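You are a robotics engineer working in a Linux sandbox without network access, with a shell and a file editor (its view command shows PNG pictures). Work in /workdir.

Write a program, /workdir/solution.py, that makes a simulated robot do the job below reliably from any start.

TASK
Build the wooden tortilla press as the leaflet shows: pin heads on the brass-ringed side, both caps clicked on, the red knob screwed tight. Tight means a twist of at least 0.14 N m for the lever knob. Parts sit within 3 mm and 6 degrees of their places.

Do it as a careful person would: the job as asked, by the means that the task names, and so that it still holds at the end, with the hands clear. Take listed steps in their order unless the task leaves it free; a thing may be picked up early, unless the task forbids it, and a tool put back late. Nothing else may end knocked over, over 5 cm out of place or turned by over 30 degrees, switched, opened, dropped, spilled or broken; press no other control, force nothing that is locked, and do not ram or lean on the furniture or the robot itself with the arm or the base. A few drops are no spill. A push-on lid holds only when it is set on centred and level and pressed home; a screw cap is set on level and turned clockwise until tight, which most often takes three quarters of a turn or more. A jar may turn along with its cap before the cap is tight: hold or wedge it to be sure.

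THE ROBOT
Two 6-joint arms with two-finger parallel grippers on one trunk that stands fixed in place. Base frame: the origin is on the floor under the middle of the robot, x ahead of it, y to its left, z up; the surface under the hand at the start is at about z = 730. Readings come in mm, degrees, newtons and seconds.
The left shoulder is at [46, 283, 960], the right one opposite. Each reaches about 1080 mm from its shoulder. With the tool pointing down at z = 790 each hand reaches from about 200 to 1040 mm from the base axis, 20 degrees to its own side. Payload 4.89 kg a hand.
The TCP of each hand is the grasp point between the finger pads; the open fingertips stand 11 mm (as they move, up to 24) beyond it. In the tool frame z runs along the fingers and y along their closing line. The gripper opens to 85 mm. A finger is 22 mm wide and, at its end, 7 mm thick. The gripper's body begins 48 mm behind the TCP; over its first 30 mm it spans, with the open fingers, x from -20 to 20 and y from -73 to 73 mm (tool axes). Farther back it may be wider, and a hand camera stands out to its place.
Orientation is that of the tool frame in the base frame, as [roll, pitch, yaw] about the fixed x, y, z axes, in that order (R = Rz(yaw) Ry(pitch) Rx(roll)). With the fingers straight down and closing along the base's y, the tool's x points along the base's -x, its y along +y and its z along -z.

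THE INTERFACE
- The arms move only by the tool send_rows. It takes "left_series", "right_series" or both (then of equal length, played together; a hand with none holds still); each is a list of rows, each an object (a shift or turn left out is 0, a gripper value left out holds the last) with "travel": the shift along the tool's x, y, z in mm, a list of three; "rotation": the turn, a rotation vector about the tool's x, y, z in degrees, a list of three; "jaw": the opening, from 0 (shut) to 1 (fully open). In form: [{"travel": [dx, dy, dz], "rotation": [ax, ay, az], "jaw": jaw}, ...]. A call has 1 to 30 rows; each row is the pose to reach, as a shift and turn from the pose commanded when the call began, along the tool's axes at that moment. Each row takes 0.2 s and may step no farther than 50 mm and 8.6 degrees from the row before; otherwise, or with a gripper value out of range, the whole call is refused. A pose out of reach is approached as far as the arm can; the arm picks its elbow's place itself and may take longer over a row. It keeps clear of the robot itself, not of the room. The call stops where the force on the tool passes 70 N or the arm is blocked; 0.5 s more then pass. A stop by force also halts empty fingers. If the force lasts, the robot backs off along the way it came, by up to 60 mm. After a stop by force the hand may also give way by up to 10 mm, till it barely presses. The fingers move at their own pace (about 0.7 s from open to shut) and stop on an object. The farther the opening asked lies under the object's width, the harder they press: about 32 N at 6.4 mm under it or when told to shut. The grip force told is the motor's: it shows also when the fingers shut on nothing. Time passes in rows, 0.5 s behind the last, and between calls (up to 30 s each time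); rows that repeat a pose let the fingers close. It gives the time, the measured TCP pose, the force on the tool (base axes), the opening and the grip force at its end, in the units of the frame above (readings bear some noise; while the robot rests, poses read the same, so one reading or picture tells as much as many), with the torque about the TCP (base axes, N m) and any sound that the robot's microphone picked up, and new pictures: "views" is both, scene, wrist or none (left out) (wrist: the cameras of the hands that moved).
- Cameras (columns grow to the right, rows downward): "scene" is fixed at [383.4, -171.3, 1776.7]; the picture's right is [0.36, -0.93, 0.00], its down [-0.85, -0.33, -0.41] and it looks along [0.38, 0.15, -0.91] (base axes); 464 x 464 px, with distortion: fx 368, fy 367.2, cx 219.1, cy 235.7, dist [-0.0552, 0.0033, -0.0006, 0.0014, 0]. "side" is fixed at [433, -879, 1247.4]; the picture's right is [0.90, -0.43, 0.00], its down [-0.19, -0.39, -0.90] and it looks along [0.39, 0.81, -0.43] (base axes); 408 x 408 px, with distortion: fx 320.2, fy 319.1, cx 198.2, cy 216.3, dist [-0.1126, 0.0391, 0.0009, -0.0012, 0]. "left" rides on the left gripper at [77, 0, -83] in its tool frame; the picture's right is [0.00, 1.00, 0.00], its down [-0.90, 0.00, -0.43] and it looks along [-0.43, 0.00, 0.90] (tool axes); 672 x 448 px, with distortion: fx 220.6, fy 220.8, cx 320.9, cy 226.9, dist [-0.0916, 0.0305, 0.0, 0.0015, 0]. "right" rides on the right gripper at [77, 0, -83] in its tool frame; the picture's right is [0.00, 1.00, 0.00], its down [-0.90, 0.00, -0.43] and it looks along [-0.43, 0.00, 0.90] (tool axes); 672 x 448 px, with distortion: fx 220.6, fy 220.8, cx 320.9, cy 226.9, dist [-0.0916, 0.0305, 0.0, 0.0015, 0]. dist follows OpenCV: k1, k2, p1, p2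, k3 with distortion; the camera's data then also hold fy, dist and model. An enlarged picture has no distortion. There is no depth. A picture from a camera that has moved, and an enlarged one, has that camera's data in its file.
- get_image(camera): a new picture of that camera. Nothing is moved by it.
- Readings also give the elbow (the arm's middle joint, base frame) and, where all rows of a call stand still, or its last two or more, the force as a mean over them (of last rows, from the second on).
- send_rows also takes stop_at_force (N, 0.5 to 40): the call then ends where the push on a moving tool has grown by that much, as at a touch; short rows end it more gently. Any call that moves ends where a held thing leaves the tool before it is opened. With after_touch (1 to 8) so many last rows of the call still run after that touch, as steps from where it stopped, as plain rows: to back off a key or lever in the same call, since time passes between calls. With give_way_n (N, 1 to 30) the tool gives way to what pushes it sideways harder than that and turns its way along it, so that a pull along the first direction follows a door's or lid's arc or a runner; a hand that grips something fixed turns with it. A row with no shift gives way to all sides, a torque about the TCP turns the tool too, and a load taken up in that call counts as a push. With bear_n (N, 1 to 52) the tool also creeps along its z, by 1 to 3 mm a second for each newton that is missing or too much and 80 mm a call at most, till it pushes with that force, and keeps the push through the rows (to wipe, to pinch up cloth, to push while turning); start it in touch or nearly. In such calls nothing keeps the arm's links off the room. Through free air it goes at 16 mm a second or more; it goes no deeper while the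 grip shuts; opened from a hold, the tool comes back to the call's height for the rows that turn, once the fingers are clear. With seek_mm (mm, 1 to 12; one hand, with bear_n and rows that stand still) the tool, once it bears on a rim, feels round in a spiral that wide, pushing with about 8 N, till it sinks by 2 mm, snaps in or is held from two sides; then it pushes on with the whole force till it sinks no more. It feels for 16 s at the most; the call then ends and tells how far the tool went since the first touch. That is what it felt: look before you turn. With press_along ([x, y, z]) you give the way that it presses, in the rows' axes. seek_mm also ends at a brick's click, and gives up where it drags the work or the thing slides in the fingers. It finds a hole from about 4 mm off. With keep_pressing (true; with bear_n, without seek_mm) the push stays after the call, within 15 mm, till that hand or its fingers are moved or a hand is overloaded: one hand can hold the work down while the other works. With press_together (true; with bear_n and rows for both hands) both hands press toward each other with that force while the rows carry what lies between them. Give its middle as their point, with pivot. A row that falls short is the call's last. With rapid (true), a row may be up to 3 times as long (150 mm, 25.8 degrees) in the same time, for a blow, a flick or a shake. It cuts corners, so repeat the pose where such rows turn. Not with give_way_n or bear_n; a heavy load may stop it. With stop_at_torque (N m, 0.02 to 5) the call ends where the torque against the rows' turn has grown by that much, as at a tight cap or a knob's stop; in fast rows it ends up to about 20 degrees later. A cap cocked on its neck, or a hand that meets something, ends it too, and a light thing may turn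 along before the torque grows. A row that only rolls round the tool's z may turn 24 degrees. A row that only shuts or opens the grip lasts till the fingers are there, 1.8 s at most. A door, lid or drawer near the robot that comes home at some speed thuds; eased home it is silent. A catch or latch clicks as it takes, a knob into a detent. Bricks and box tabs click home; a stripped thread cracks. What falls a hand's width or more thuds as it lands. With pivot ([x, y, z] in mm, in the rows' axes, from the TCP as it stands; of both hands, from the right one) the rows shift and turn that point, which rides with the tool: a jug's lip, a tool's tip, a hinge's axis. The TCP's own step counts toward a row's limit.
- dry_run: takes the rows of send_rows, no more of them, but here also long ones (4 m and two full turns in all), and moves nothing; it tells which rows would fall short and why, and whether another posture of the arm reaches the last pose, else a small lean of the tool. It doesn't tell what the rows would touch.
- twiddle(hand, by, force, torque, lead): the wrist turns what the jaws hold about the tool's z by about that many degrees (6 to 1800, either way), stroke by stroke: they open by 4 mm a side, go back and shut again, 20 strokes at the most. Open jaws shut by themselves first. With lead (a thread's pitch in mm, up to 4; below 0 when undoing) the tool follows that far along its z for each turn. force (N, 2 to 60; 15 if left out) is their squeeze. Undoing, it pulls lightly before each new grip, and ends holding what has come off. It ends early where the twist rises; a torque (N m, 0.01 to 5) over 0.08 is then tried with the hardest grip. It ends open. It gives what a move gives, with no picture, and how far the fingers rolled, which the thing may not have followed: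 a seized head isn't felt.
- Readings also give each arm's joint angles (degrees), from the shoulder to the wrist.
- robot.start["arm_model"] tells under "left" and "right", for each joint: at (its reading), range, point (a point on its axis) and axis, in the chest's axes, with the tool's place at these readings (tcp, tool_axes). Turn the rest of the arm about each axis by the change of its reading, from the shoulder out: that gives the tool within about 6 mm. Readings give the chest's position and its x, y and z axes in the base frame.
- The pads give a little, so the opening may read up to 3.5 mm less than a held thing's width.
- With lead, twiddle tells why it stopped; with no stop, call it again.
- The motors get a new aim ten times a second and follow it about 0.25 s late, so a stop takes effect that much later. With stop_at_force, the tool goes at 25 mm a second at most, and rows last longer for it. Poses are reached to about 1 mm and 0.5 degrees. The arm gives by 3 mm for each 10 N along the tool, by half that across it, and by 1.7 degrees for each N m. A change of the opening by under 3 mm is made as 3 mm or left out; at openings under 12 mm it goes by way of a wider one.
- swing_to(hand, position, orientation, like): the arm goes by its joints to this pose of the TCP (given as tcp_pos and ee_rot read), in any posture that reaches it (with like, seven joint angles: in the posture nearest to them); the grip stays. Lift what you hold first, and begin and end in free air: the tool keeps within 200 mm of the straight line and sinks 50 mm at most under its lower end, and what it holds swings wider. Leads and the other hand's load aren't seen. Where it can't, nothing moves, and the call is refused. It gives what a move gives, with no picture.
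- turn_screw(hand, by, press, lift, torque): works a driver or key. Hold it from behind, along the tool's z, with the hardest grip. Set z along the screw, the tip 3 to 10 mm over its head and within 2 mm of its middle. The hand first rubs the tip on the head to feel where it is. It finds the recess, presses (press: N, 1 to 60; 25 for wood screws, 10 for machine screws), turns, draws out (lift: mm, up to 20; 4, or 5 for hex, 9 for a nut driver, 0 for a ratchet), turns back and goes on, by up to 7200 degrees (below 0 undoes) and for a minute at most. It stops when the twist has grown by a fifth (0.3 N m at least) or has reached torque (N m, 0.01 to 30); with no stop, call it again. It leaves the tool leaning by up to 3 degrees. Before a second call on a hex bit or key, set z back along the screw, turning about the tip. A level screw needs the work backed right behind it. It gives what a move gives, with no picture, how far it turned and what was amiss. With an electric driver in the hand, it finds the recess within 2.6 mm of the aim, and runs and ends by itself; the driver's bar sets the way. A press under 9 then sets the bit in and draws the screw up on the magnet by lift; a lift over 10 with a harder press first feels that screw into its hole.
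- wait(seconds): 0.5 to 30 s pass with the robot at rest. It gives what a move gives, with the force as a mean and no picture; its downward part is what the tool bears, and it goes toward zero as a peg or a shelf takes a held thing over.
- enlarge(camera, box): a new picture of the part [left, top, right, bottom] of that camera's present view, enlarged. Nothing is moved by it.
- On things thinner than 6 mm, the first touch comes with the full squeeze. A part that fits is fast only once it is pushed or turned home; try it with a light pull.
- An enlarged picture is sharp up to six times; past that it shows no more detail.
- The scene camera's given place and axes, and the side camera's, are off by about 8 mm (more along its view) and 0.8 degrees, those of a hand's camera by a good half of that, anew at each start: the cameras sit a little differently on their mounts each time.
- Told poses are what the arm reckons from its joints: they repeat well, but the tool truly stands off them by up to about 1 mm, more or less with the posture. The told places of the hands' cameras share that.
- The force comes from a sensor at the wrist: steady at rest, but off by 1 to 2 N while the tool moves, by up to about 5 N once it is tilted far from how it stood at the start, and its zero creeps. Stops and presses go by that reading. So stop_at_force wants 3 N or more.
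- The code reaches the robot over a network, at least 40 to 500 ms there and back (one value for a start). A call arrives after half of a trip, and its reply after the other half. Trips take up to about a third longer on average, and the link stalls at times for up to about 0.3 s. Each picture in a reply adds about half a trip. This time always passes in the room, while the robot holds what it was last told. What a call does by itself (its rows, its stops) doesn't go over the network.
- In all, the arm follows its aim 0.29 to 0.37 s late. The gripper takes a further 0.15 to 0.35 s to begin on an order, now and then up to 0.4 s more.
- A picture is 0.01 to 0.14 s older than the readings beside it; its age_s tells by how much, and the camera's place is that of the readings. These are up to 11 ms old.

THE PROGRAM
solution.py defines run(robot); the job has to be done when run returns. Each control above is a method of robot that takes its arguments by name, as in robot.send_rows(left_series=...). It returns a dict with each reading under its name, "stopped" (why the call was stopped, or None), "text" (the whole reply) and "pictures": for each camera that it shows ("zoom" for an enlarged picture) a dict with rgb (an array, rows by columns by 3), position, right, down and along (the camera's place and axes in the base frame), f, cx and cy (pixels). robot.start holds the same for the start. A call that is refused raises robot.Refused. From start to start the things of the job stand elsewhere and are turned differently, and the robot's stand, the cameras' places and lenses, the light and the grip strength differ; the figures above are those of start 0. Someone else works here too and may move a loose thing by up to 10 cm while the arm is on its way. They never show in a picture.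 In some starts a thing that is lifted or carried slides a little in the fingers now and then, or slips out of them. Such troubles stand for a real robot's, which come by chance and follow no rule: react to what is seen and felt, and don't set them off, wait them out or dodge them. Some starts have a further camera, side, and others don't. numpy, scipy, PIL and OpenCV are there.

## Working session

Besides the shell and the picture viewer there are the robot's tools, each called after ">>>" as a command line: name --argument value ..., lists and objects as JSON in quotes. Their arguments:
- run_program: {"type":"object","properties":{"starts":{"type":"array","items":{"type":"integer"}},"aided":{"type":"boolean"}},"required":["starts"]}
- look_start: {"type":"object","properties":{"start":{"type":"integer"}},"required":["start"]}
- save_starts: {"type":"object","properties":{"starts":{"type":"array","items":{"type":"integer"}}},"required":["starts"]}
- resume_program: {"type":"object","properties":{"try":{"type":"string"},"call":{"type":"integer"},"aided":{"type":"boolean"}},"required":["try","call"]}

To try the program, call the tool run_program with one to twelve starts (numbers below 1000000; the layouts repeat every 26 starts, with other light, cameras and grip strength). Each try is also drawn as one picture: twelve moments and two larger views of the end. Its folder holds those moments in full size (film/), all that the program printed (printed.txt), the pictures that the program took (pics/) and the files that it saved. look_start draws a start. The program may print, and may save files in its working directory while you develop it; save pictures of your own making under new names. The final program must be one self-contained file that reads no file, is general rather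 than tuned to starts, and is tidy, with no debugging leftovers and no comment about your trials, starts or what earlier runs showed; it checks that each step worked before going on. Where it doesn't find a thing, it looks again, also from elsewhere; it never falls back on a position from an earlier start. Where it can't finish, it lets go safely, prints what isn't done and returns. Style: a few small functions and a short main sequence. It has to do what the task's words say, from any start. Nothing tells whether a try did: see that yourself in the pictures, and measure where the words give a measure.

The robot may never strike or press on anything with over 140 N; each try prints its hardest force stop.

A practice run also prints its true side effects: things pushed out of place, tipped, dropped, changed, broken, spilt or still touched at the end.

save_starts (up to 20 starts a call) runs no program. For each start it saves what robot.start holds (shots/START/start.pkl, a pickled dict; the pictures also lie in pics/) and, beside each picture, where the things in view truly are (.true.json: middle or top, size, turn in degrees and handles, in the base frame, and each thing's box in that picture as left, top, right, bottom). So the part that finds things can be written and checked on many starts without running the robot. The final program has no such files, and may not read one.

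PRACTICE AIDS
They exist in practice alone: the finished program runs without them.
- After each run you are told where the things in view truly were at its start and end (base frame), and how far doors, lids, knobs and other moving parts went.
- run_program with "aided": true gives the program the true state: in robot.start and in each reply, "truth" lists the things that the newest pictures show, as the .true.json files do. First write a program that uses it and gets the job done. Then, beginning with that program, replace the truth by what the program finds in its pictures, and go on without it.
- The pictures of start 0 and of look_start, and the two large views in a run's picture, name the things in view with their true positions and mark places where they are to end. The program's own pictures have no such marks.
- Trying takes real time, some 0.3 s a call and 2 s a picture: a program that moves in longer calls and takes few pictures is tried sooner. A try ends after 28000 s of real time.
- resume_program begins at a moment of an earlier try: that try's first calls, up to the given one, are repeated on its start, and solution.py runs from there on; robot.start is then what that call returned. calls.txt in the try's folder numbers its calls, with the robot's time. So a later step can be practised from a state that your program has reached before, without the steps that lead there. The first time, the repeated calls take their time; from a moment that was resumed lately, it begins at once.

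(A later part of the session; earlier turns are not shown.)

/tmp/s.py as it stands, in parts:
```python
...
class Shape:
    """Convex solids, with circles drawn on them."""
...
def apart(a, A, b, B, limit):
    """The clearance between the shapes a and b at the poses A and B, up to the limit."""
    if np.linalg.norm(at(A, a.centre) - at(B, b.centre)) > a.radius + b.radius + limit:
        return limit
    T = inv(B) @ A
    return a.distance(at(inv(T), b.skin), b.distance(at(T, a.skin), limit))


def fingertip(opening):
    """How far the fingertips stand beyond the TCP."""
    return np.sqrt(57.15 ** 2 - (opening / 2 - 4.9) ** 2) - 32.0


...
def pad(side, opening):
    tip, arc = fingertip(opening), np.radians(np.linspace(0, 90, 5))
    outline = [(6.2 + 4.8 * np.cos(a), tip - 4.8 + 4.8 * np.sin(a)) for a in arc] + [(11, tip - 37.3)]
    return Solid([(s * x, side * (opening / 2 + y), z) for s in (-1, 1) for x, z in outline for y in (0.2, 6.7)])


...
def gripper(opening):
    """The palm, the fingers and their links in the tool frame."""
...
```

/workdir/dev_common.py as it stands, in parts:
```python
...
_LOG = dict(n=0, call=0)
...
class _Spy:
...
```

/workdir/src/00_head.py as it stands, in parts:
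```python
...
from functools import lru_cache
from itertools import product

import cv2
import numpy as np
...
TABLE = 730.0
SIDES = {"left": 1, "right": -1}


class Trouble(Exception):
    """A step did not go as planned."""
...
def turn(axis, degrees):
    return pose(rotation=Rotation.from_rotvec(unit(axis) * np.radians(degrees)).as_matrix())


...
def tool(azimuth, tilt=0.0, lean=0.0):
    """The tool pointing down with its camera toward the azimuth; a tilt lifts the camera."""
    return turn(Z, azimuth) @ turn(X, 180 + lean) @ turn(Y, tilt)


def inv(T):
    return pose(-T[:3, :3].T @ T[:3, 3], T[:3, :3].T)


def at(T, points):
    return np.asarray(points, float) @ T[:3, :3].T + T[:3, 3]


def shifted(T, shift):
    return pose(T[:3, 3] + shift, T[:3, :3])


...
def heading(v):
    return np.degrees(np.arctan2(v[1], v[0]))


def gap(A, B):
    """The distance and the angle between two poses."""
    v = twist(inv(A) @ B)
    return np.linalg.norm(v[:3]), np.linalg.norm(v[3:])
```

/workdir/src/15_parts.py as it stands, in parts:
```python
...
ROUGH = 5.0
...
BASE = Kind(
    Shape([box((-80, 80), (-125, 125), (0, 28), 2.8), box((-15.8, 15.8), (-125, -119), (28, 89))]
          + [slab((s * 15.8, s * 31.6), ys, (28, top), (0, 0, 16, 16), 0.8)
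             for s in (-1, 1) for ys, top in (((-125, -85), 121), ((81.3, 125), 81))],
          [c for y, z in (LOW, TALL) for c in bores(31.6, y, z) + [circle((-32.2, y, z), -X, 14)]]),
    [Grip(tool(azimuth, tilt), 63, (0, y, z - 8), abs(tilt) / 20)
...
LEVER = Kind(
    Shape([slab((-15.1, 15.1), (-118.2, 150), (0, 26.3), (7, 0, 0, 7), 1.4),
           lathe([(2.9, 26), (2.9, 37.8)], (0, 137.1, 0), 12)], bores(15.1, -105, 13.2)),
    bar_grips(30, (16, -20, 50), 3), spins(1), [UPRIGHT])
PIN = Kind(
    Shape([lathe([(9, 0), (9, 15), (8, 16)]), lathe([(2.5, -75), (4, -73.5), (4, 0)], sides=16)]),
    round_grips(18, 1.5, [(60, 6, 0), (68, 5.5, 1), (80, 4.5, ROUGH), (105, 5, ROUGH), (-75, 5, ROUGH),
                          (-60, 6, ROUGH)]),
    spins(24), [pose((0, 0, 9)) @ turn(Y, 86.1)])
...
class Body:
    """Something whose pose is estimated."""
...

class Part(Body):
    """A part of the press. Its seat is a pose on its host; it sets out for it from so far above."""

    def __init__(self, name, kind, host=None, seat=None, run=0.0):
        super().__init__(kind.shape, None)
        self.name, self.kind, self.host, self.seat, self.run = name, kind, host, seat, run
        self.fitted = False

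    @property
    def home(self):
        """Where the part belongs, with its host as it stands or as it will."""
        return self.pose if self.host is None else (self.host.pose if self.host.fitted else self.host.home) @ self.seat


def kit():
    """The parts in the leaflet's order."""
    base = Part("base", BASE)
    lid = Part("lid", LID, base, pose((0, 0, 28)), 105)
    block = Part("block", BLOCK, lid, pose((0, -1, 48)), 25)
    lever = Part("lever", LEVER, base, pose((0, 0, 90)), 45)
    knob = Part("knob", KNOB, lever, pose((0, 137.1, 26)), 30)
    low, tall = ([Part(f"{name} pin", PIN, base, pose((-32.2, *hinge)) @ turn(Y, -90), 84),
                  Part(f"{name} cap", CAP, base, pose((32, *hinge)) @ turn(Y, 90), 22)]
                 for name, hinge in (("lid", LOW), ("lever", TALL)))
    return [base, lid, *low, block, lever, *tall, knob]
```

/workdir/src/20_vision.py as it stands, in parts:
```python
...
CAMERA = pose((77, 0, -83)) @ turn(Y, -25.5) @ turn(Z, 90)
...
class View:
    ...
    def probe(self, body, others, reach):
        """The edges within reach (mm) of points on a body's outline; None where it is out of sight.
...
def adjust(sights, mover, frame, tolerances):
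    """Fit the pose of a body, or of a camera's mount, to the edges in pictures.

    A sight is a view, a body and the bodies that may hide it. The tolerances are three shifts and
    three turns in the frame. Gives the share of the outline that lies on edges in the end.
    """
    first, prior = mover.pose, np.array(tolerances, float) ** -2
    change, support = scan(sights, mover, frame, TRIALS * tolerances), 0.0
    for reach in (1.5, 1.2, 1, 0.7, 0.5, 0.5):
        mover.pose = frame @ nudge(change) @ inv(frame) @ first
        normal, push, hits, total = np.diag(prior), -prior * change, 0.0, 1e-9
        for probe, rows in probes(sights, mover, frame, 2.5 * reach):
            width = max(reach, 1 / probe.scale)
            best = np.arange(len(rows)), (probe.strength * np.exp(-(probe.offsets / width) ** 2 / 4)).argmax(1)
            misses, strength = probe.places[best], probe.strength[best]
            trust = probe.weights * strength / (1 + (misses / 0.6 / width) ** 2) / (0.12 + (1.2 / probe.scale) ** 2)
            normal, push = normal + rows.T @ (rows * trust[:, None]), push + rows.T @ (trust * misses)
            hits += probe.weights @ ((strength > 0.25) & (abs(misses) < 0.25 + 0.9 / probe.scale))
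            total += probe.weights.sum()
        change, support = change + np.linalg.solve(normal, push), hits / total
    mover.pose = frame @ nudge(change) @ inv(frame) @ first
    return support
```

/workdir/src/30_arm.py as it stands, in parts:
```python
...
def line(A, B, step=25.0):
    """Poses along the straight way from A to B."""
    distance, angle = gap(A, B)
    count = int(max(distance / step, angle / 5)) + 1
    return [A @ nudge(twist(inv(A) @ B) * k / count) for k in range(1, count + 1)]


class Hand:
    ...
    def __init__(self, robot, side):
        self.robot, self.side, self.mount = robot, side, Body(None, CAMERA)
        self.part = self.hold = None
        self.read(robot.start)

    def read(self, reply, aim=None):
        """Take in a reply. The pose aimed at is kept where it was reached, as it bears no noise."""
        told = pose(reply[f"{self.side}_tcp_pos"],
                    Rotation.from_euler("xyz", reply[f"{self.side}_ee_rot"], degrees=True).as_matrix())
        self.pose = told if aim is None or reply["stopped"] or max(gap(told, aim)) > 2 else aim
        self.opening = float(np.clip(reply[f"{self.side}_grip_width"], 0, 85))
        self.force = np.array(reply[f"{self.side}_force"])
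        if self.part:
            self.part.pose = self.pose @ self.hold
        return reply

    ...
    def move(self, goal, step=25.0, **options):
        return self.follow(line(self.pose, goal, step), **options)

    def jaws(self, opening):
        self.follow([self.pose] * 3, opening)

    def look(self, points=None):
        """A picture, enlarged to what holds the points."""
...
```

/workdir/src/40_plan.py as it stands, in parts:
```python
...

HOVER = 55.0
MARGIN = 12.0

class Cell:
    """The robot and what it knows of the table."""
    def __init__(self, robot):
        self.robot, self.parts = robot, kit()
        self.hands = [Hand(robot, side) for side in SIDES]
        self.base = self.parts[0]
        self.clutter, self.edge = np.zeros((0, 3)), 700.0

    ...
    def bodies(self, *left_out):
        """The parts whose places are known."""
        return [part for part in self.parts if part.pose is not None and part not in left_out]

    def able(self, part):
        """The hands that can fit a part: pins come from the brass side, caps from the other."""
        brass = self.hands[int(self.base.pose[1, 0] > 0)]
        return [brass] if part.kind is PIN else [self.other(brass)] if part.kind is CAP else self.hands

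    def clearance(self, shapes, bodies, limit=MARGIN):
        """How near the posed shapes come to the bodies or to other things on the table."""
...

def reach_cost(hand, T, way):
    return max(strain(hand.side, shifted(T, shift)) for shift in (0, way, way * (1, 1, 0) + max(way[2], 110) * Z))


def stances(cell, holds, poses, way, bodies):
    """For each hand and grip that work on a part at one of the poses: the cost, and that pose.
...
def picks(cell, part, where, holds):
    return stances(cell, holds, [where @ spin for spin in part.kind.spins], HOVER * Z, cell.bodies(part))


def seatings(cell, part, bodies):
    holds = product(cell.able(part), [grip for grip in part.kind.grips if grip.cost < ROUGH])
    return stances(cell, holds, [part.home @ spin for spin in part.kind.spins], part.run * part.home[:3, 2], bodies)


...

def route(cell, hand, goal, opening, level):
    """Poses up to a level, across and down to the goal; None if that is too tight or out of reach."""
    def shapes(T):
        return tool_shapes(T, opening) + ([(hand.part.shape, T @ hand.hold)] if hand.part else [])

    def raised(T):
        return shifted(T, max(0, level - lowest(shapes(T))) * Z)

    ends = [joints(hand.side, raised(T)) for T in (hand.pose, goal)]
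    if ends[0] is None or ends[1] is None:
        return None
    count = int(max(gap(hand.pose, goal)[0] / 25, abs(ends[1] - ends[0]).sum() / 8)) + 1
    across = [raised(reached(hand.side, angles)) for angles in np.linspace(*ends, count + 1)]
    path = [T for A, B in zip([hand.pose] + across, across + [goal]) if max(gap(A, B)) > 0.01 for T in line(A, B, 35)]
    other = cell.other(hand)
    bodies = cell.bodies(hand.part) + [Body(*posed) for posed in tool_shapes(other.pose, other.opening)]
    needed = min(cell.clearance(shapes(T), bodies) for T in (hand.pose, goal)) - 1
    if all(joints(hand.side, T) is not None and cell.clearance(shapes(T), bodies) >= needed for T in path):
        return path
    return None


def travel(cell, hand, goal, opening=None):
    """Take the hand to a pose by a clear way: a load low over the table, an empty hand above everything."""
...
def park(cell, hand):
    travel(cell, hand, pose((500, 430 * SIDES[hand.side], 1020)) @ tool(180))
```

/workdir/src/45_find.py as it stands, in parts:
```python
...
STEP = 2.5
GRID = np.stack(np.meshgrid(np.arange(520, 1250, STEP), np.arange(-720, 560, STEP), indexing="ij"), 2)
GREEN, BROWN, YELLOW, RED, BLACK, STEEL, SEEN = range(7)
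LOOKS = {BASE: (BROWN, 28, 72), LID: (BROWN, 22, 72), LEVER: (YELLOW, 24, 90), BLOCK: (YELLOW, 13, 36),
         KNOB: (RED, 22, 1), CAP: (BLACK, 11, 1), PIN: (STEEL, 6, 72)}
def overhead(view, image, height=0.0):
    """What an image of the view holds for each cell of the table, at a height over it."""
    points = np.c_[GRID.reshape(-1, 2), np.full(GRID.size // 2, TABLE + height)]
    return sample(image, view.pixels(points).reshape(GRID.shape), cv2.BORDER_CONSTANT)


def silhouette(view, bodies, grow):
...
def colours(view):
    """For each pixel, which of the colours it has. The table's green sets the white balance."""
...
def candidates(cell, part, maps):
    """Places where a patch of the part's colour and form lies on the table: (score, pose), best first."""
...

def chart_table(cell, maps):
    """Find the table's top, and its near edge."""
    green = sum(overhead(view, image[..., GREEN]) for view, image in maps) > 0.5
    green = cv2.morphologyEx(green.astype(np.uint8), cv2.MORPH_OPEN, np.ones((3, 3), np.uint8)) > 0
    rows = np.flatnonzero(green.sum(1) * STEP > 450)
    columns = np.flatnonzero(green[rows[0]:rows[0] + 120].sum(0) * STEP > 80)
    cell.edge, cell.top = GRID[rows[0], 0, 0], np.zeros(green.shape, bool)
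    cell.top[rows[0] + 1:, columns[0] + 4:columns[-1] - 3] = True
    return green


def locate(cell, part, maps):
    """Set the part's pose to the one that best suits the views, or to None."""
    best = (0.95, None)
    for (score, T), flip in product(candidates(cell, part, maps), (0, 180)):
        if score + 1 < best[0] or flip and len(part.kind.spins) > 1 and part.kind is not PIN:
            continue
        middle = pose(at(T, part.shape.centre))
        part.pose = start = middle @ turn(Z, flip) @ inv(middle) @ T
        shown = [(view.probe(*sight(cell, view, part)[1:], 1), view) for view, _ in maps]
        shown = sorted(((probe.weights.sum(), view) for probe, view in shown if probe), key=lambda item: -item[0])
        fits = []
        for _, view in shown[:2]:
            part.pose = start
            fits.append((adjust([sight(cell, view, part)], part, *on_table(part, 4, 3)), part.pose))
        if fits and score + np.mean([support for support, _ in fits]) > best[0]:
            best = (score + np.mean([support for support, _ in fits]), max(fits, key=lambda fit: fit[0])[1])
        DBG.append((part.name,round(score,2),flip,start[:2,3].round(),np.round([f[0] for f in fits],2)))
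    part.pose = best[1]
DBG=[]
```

View /workdir/v/a.png

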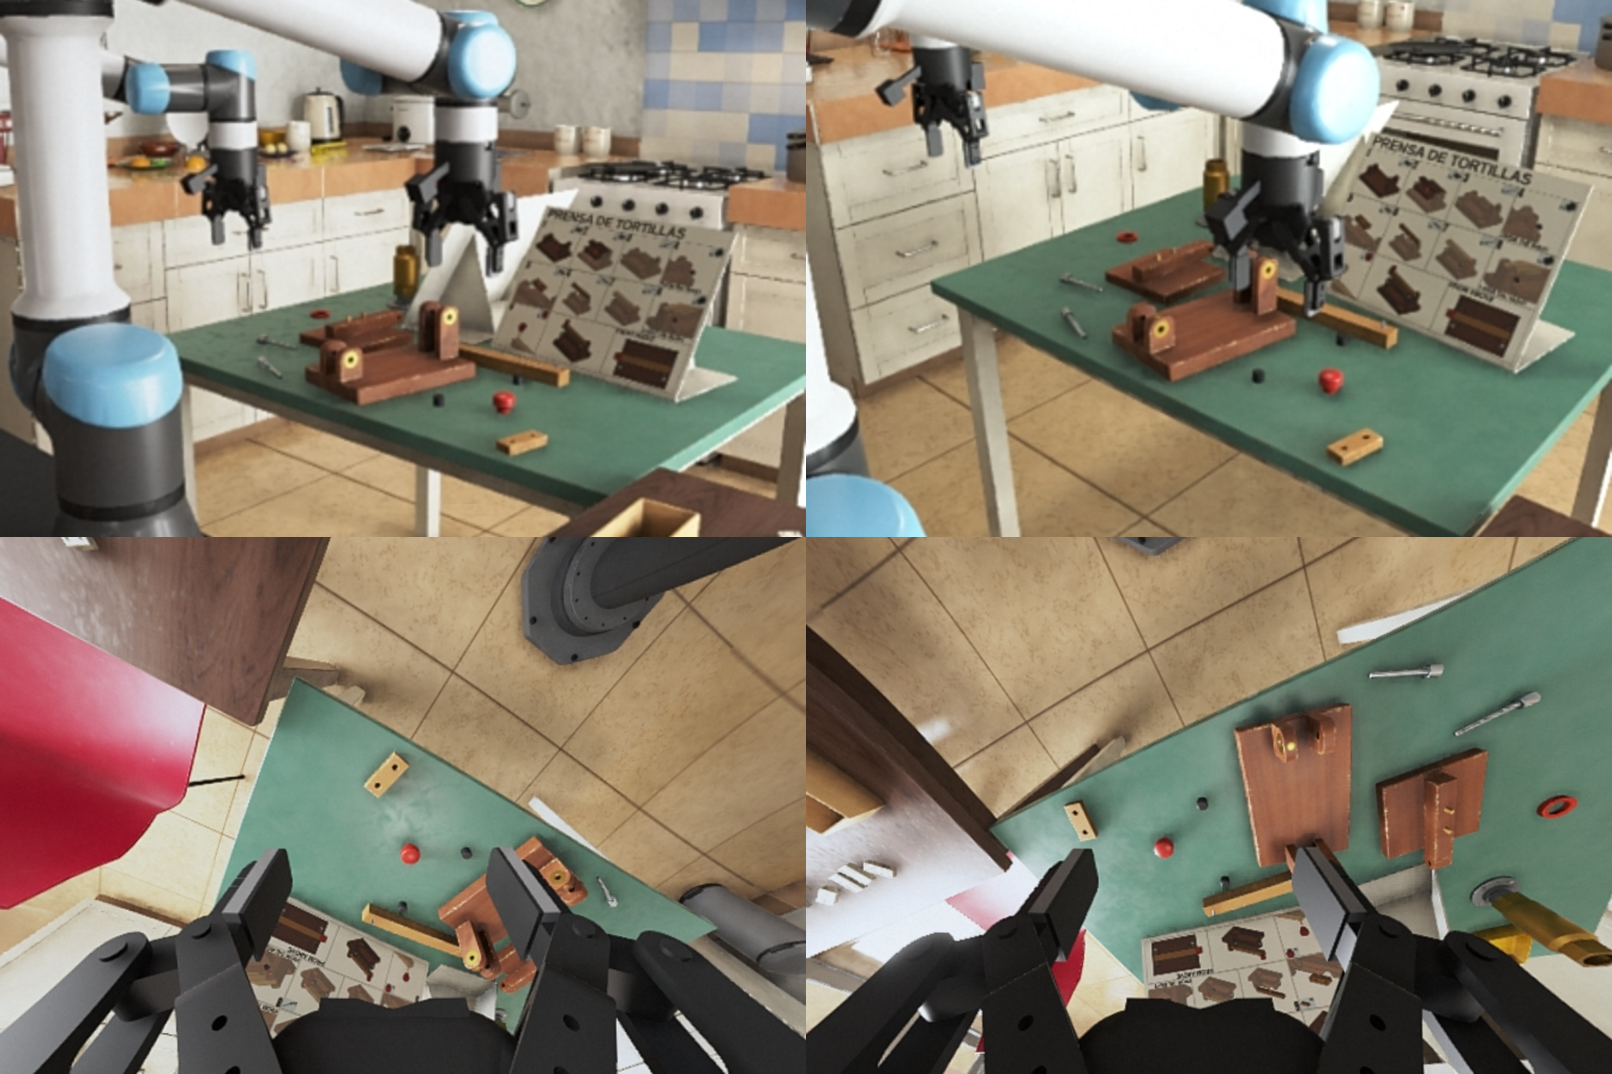

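```bash
cd /workdir; python - <<'E'
s=open('src/15_parts.py').read()
i=s.index('class Part(Body)'); j=s.index('def kit()')
s=s[:i]+'''class Part:
    """A part of the press. Its seat is a pose on its host, and its last run to it begins so far above.
    It rides with its carrier: a hand, its host, or nothing."""

    def __init__(self, name, kind, host=None, seat=None, run=0.0):
        self.name, self.kind, self.shape, self.host, self.seat, self.run = name, kind, kind.shape, host, seat, run
        self.carrier = self.offset = None

    @property
    def pose(self):
        if self.carrier is None:
            return self.offset
        return None if self.carrier.pose is None else self.carrier.pose @ self.offset

    @pose.setter
    def pose(self, T):
        self.offset = T if self.carrier is None else inv(self.carrier.pose) @ T

    def ride(self, carrier):
        self.carrier, self.pose = carrier, self.pose

    @property
    def loose(self):
        return self.carrier is None and self.host is not None

    @property
    def home(self):
        """Where the part belongs, with its host as it stands or as it will."""
        return (self.host.home if self.host.loose else self.host.pose) @ self.seat


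'''+s[j:]
open('src/15_parts.py','w').write(s)

s=open('src/30_arm.py').read()
s=s.replace("        self.part = self.hold = None\n","        self.part = None\n")
s=s.replace("        if self.part:\n            self.part.pose = self.pose @ self.hold\n","")
s=s.replace('''    def jaws(self''','''    def bring(self, goal, step=25.0, **options):
        """Move the held part straight to a pose."""
        return self.move(goal @ inv(self.part.offset), step, **options)

    def jaws(self''')
open('src/30_arm.py','w').write(s)

s=open('src/40_plan.py').read()
s=s.replace("hand.hold","hand.part.offset")
s=s.replace("self.clutter, self.edge = np.zeros((0, 3)), 700.0","self.clutter, self.edge, self.top = np.zeros((0, 3)), None, None")
s=s.replace("HOVER = 55.0\n","")
s=s.replace("HOVER * Z, cell.bodies(part))","hover(part), cell.bodies(part))")
s=s.replace('''def reach_cost(''','''def hover(part):
    """The way up from a grip to where the camera takes in the part."""
    return min(40 + part.shape.radius / 2, 105) * Z


def reach_cost(''')
s=s.replace('''def seatings(cell, part, bodies):
    holds = product(cell.able(part), [grip for grip in part.kind.grips if grip.cost < ROUGH])
    return stances(cell, holds, [part.home @ spin for spin in part.kind.spins], part.run * part.home[:3, 2], bodies)
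''','''def seat_options(cell, part):
    """The holds that may take a part to its seat, its poses there and the way back from it."""
    holds = list(product(cell.able(part), [grip for grip in part.kind.grips if grip.cost < ROUGH]))
    return holds, [part.home @ spin for spin in part.kind.spins], part.run * part.home[:3, 2]
''')
s=s.replace('''def route(cell''','''def sweep(start, goal):
    """The room that the base needs to slide from one pose to another."""
    return [Body(BASE.shape, T) for T in line(start, goal, 15)] if max(gap(start, goal)) > 1 else []


def in_the_way(cell, bodies):
    return [part for part in cell.parts if part.loose
            and any(apart(part.shape, part.pose, body.shape, body.pose, 22) < 22 for body in bodies)]


def building_cost(cell, limit):
    """How awkward all the fitting is with the base where it stands; it stops counting at the limit."""
    total = 0.0
    for part in cell.parts[:0:-1]:
        holds, poses, way = seat_options(cell, part)
        total += min(reach_cost(hand, T @ grip.pose, way) + grip.cost / 2 for hand, grip in holds for T in poses)
        if total > limit:
            break
    return total


def building_site(cell):
    """The pose of the base that best trades an easy reach against the work of sliding it there."""
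    base, start = cell.base, cell.base.pose
    best = (np.inf, start)
    moves = product(range(-160, 81, 20), range(-120, 121, 30), range(-24, 25, 12))
    for cost, x, y, yaw in sorted((np.hypot(np.hypot(x, y), 2 * yaw) / 40 + bool(x or y or yaw), x, y, yaw)
                                  for x, y, yaw in moves):
        base.pose = shifted(start @ turn(Z, yaw), (x, y, 0))
        ends = at(base.pose, [(0, -125, 0), (0, 137, 0)])[:, 0] - cell.edge
        if cost < best[0] and ends[0] > -20 and ends[1] > 15 and cell.clearance([(base.shape, base.pose)], []) >= MARGIN:
            cost += building_cost(cell, best[0] - cost)
            if cost < best[0]:
                best = min(best, (cost + 2 * len(in_the_way(cell, sweep(start, base.pose))), base.pose),
                           key=lambda option: option[0])
    base.pose = start
    return best[1]


def route(cell''')
open('src/40_plan.py','w').write(s)

s=open('src/45_find.py').read()
s=s.replace('''        DBG.append((part.name,round(score,2),flip,start[:2,3].round(),np.round([f[0] for f in fits],2)))\n''','').replace("DBG=[]\n","")
i=s.index('def chart_table'); j=s.index('def locate')
s=s[:i]+'''def chart_table(cell, maps):
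    """Find the table's top and its near edge."""
    green = sum(overhead(view, image[..., GREEN]) for view, image in maps) > 0.5
    green = cv2.morphologyEx(green.astype(np.uint8), cv2.MORPH_OPEN, np.ones((3, 3), np.uint8)) > 0
    rows = np.flatnonzero(green.sum(1) * STEP > 450)
    if not len(rows):
        raise Trouble("the table is not in sight")
    columns = np.flatnonzero(green[rows[0]:rows[0] + 120].sum(0) * STEP > 80)
    cell.edge, cell.top = GRID[rows[0], 0, 0], np.zeros(green.shape, bool)
    cell.top[rows[0] + 1:, columns[0] + 4:columns[-1] - 3] = True


def chart_clutter(cell, maps):
    """Put walls of points around what is neither table nor part: low around small things, else high."""
    total = sum(overhead(view, image * ~silhouette(view, cell.bodies(), 6)[..., None]) for view, image in maps)
    strange = cell.top & (total[..., GREEN] < 0.5) & (total[..., SEEN] > 0.9)
    strange = cv2.morphologyEx(strange.astype(np.uint8), cv2.MORPH_OPEN, np.ones((2, 2), np.uint8))
    walls = [np.zeros((0, 3))]
    for contour in cv2.findContours(strange, cv2.RETR_EXTERNAL, cv2.CHAIN_APPROX_NONE)[0]:
        area, rim = cv2.contourArea(contour) * STEP ** 2, GRID[contour[::3, 0, 1], contour[::3, 0, 0]]
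        if area > 500 and rim[:, 0].max() > cell.edge + 50:
            walls += [np.c_[rim, np.full(len(rim), TABLE + z)] for z in range(4, 300 if area > 3000 else 30, 12)]
    cell.clutter = np.vstack(walls)


'''+s[j:]
i=s.index('def locate')
s=s[:i]+'''def flips(part, T):
    """A pose of the part and, where that looks much the same, the pose end for end."""
    middle = pose(at(T, part.shape.centre))
    return [T, middle @ turn(Z, 180) @ inv(middle) @ T] if part.kind in (BASE, LEVER, PIN) else [T]


def locate(cell, part, maps):
    """Set the pose of a part that has none to what best suits the views, if anything does."""
    best = (1.3, None)
    for score, T in candidates(cell, part, maps):
        for start in flips(part, T) if score + 1 > best[0] else []:
            part.pose = start
            shown = [(view.probe(*sight(cell, view, part)[1:], 1), view) for view, _ in maps]
            shown = sorted(((probe.weights.sum(), view) for probe, view in shown if probe), key=lambda item: -item[0])
            fits = [fit(cell, view, part, start, 4, 3) for _, view in shown[:2]] or [(0, None)]
            best = max(best, (score + np.mean([support for support, _ in fits]), max(fits, key=first)[1]), key=first)
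    part.pose, part.score = best[1], best[0]


def survey(cell, wanted):
    """Look over the table and find the wanted parts; look again from elsewhere for those that are missing."""
    maps = []
    for x, azimuth in ((720, 180), (780, 140), (760, 220)):
        for hand, ys in zip(cell.hands, ((200, -40), (-260, -480))):
            for y in ys if hand.part is None else ():
                travel(cell, hand, pose((x, y, 1050)) @ tool(azimuth, -10), 85)
                view = hand.look(np.array(list(product((x - 110, x + 380), (y - 330, y + 330), (TABLE,)))))
                maps.append((view, colours(view)))
            park(cell, hand)
        chart_table(cell, maps)
        for part in wanted:
            part.pose = None
        for part in sorted(wanted, key=lambda part: list(LOOKS).index(part.kind)):
            locate(cell, part, maps)
        if all(part.pose is not None for part in wanted):
            return maps
    raise Trouble("not found: " + ", ".join(part.name for part in wanted if part.pose is None))
'''
open('src/45_find.py','w').write(s)

s=open('src/00_head.py').read()
s=s.replace("from itertools import product\n","from itertools import product\nfrom operator import itemgetter\n").replace('SIDES = {"left": 1, "right": -1}\n','SIDES = {"left": 1, "right": -1}\nfirst = itemgetter(0)\n')
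open('src/00_head.py','w').write(s)
s=open('src/20_vision.py').read()
s=s.replace("first, prior =","start, prior =").replace("inv(frame) @ first","inv(frame) @ start")
open('src/20_vision.py','w').write(s)
E
cat > src/42_measure.py <<'E'
# ---------------------------------------------------------------- measuring

def calibrate(cell, hand):
    """Find how the camera sits on the hand, from where it sees the finger pads."""
    for tilt in (30, 10, 45):
        travel(cell, hand, pose((640, 360 * SIDES[hand.side] - 60, 1030)) @ tool(180, tilt))
        sights, hand.mount.pose = [], CAMERA
        for opening in (30, 85):
            hand.jaws(opening)
            view = hand.look(at(hand.pose, list(product((-25, 25), (-58, 58), (-35, 35)))))
            pads, solids = Shape([pad(s, hand.opening) for s in (-1, 1)]), view.gripper.shape.solids
            sights.append((view, Body(pads, view.tool), [Body(Shape(solids[2:4] + solids[5:]), view.tool)]))
        if adjust(sights, hand.mount, CAMERA, (5, 5, 6, 0.4, 0.4, 0.4)) > 0.75:
            return
    raise Trouble(f"the {hand.side} camera could not be calibrated")


def sight(cell, view, part):
    return view, part, [view.gripper, *cell.bodies(part)]


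def fit(cell, view, part, start, mm, degrees):
    """Fit a part that stands on something, from a pose that may be so far off. Gives the support and the pose."""
    part.pose = start
    frame = pose(at(start, part.shape.centre))
    return adjust([sight(cell, view, part)], part, frame, (mm, mm, 0.5, 0.05, 0.05, degrees)), part.pose


def fit_held(cell, view, hand, mm, degrees):
    """Fit the part between the pads, where it may have slid and turned. Gives the support."""
    frame = hand.pose @ pose((0, 0, fingertip(hand.opening) - 11))
    return adjust([sight(cell, view, hand.part)], hand.part, frame, (mm, 0.3, mm, 0.5, degrees, 0.5))


def around(part, margin):
    return at(part.pose, part.shape.corners + margin * np.sign(part.shape.corners - part.shape.centre))


def measure(cell, hand, part):
    """Look at a part from close by and correct its pose. Tells whether it is there."""
    view, start = hand.look(around(part, 12)), part.pose
    fits = [fit(cell, view, part, T, 4, 3) for T in flips(part, start)[:2 if part.loose else 1]]
    support, T = max(fits, key=first)
    part.pose = T if support > 0.55 else start
    return support > 0.55


def aim(cell, hand, seat, above):
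    """Bring the held part by eye to a place above its seat."""
    part, host = hand.part, hand.part.host
    for _ in range(4):
        region = at(host.pose @ seat, list(product((-45, 45), (-45, 45), (-15, 15))))
        view = hand.look(np.vstack([region, around(part, 0)]))
        fit_held(cell, view, hand, 3, 3)
        fit(cell, view, host, host.pose, 2, 1)
        wanted = host.pose @ seat @ pose(above)
        distance, angle = gap(part.pose, wanted)
        hand.bring(wanted)
        if distance < 1.5 and angle < 1:
            return
    raise Trouble(f"the {part.name} could not be lined up")
E
rm src/50_measure.py
cat > exp/m2.py <<'E'
import pickle
def run(robot):
    robot=_Spy(robot); cell=Cell(robot); _LOG['on']=False
    for h in cell.hands: calibrate(cell,h)
    _chart=chart_table
    def ct(cell,maps):
        pickle.dump(dict(views=[(v.picture,v.mount.pose) for v,_ in maps],truth=robot.start.get('truth')),open('survey.pkl','wb')); _chart(cell,maps)
    globals()['chart_table']=ct
    maps=survey(cell,cell.parts)
    print(len(maps),'views;',*[f"{p.name} {at(p.pose,p.shape.centre)[:2].round()} {heading(p.pose[:3,2 if p.kind is PIN else 0]):.0f} s{p.score:.2f};" for p in cell.parts])
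E
./build.sh dev_common.py exp/m2.py
```

```text
1119 lines
```

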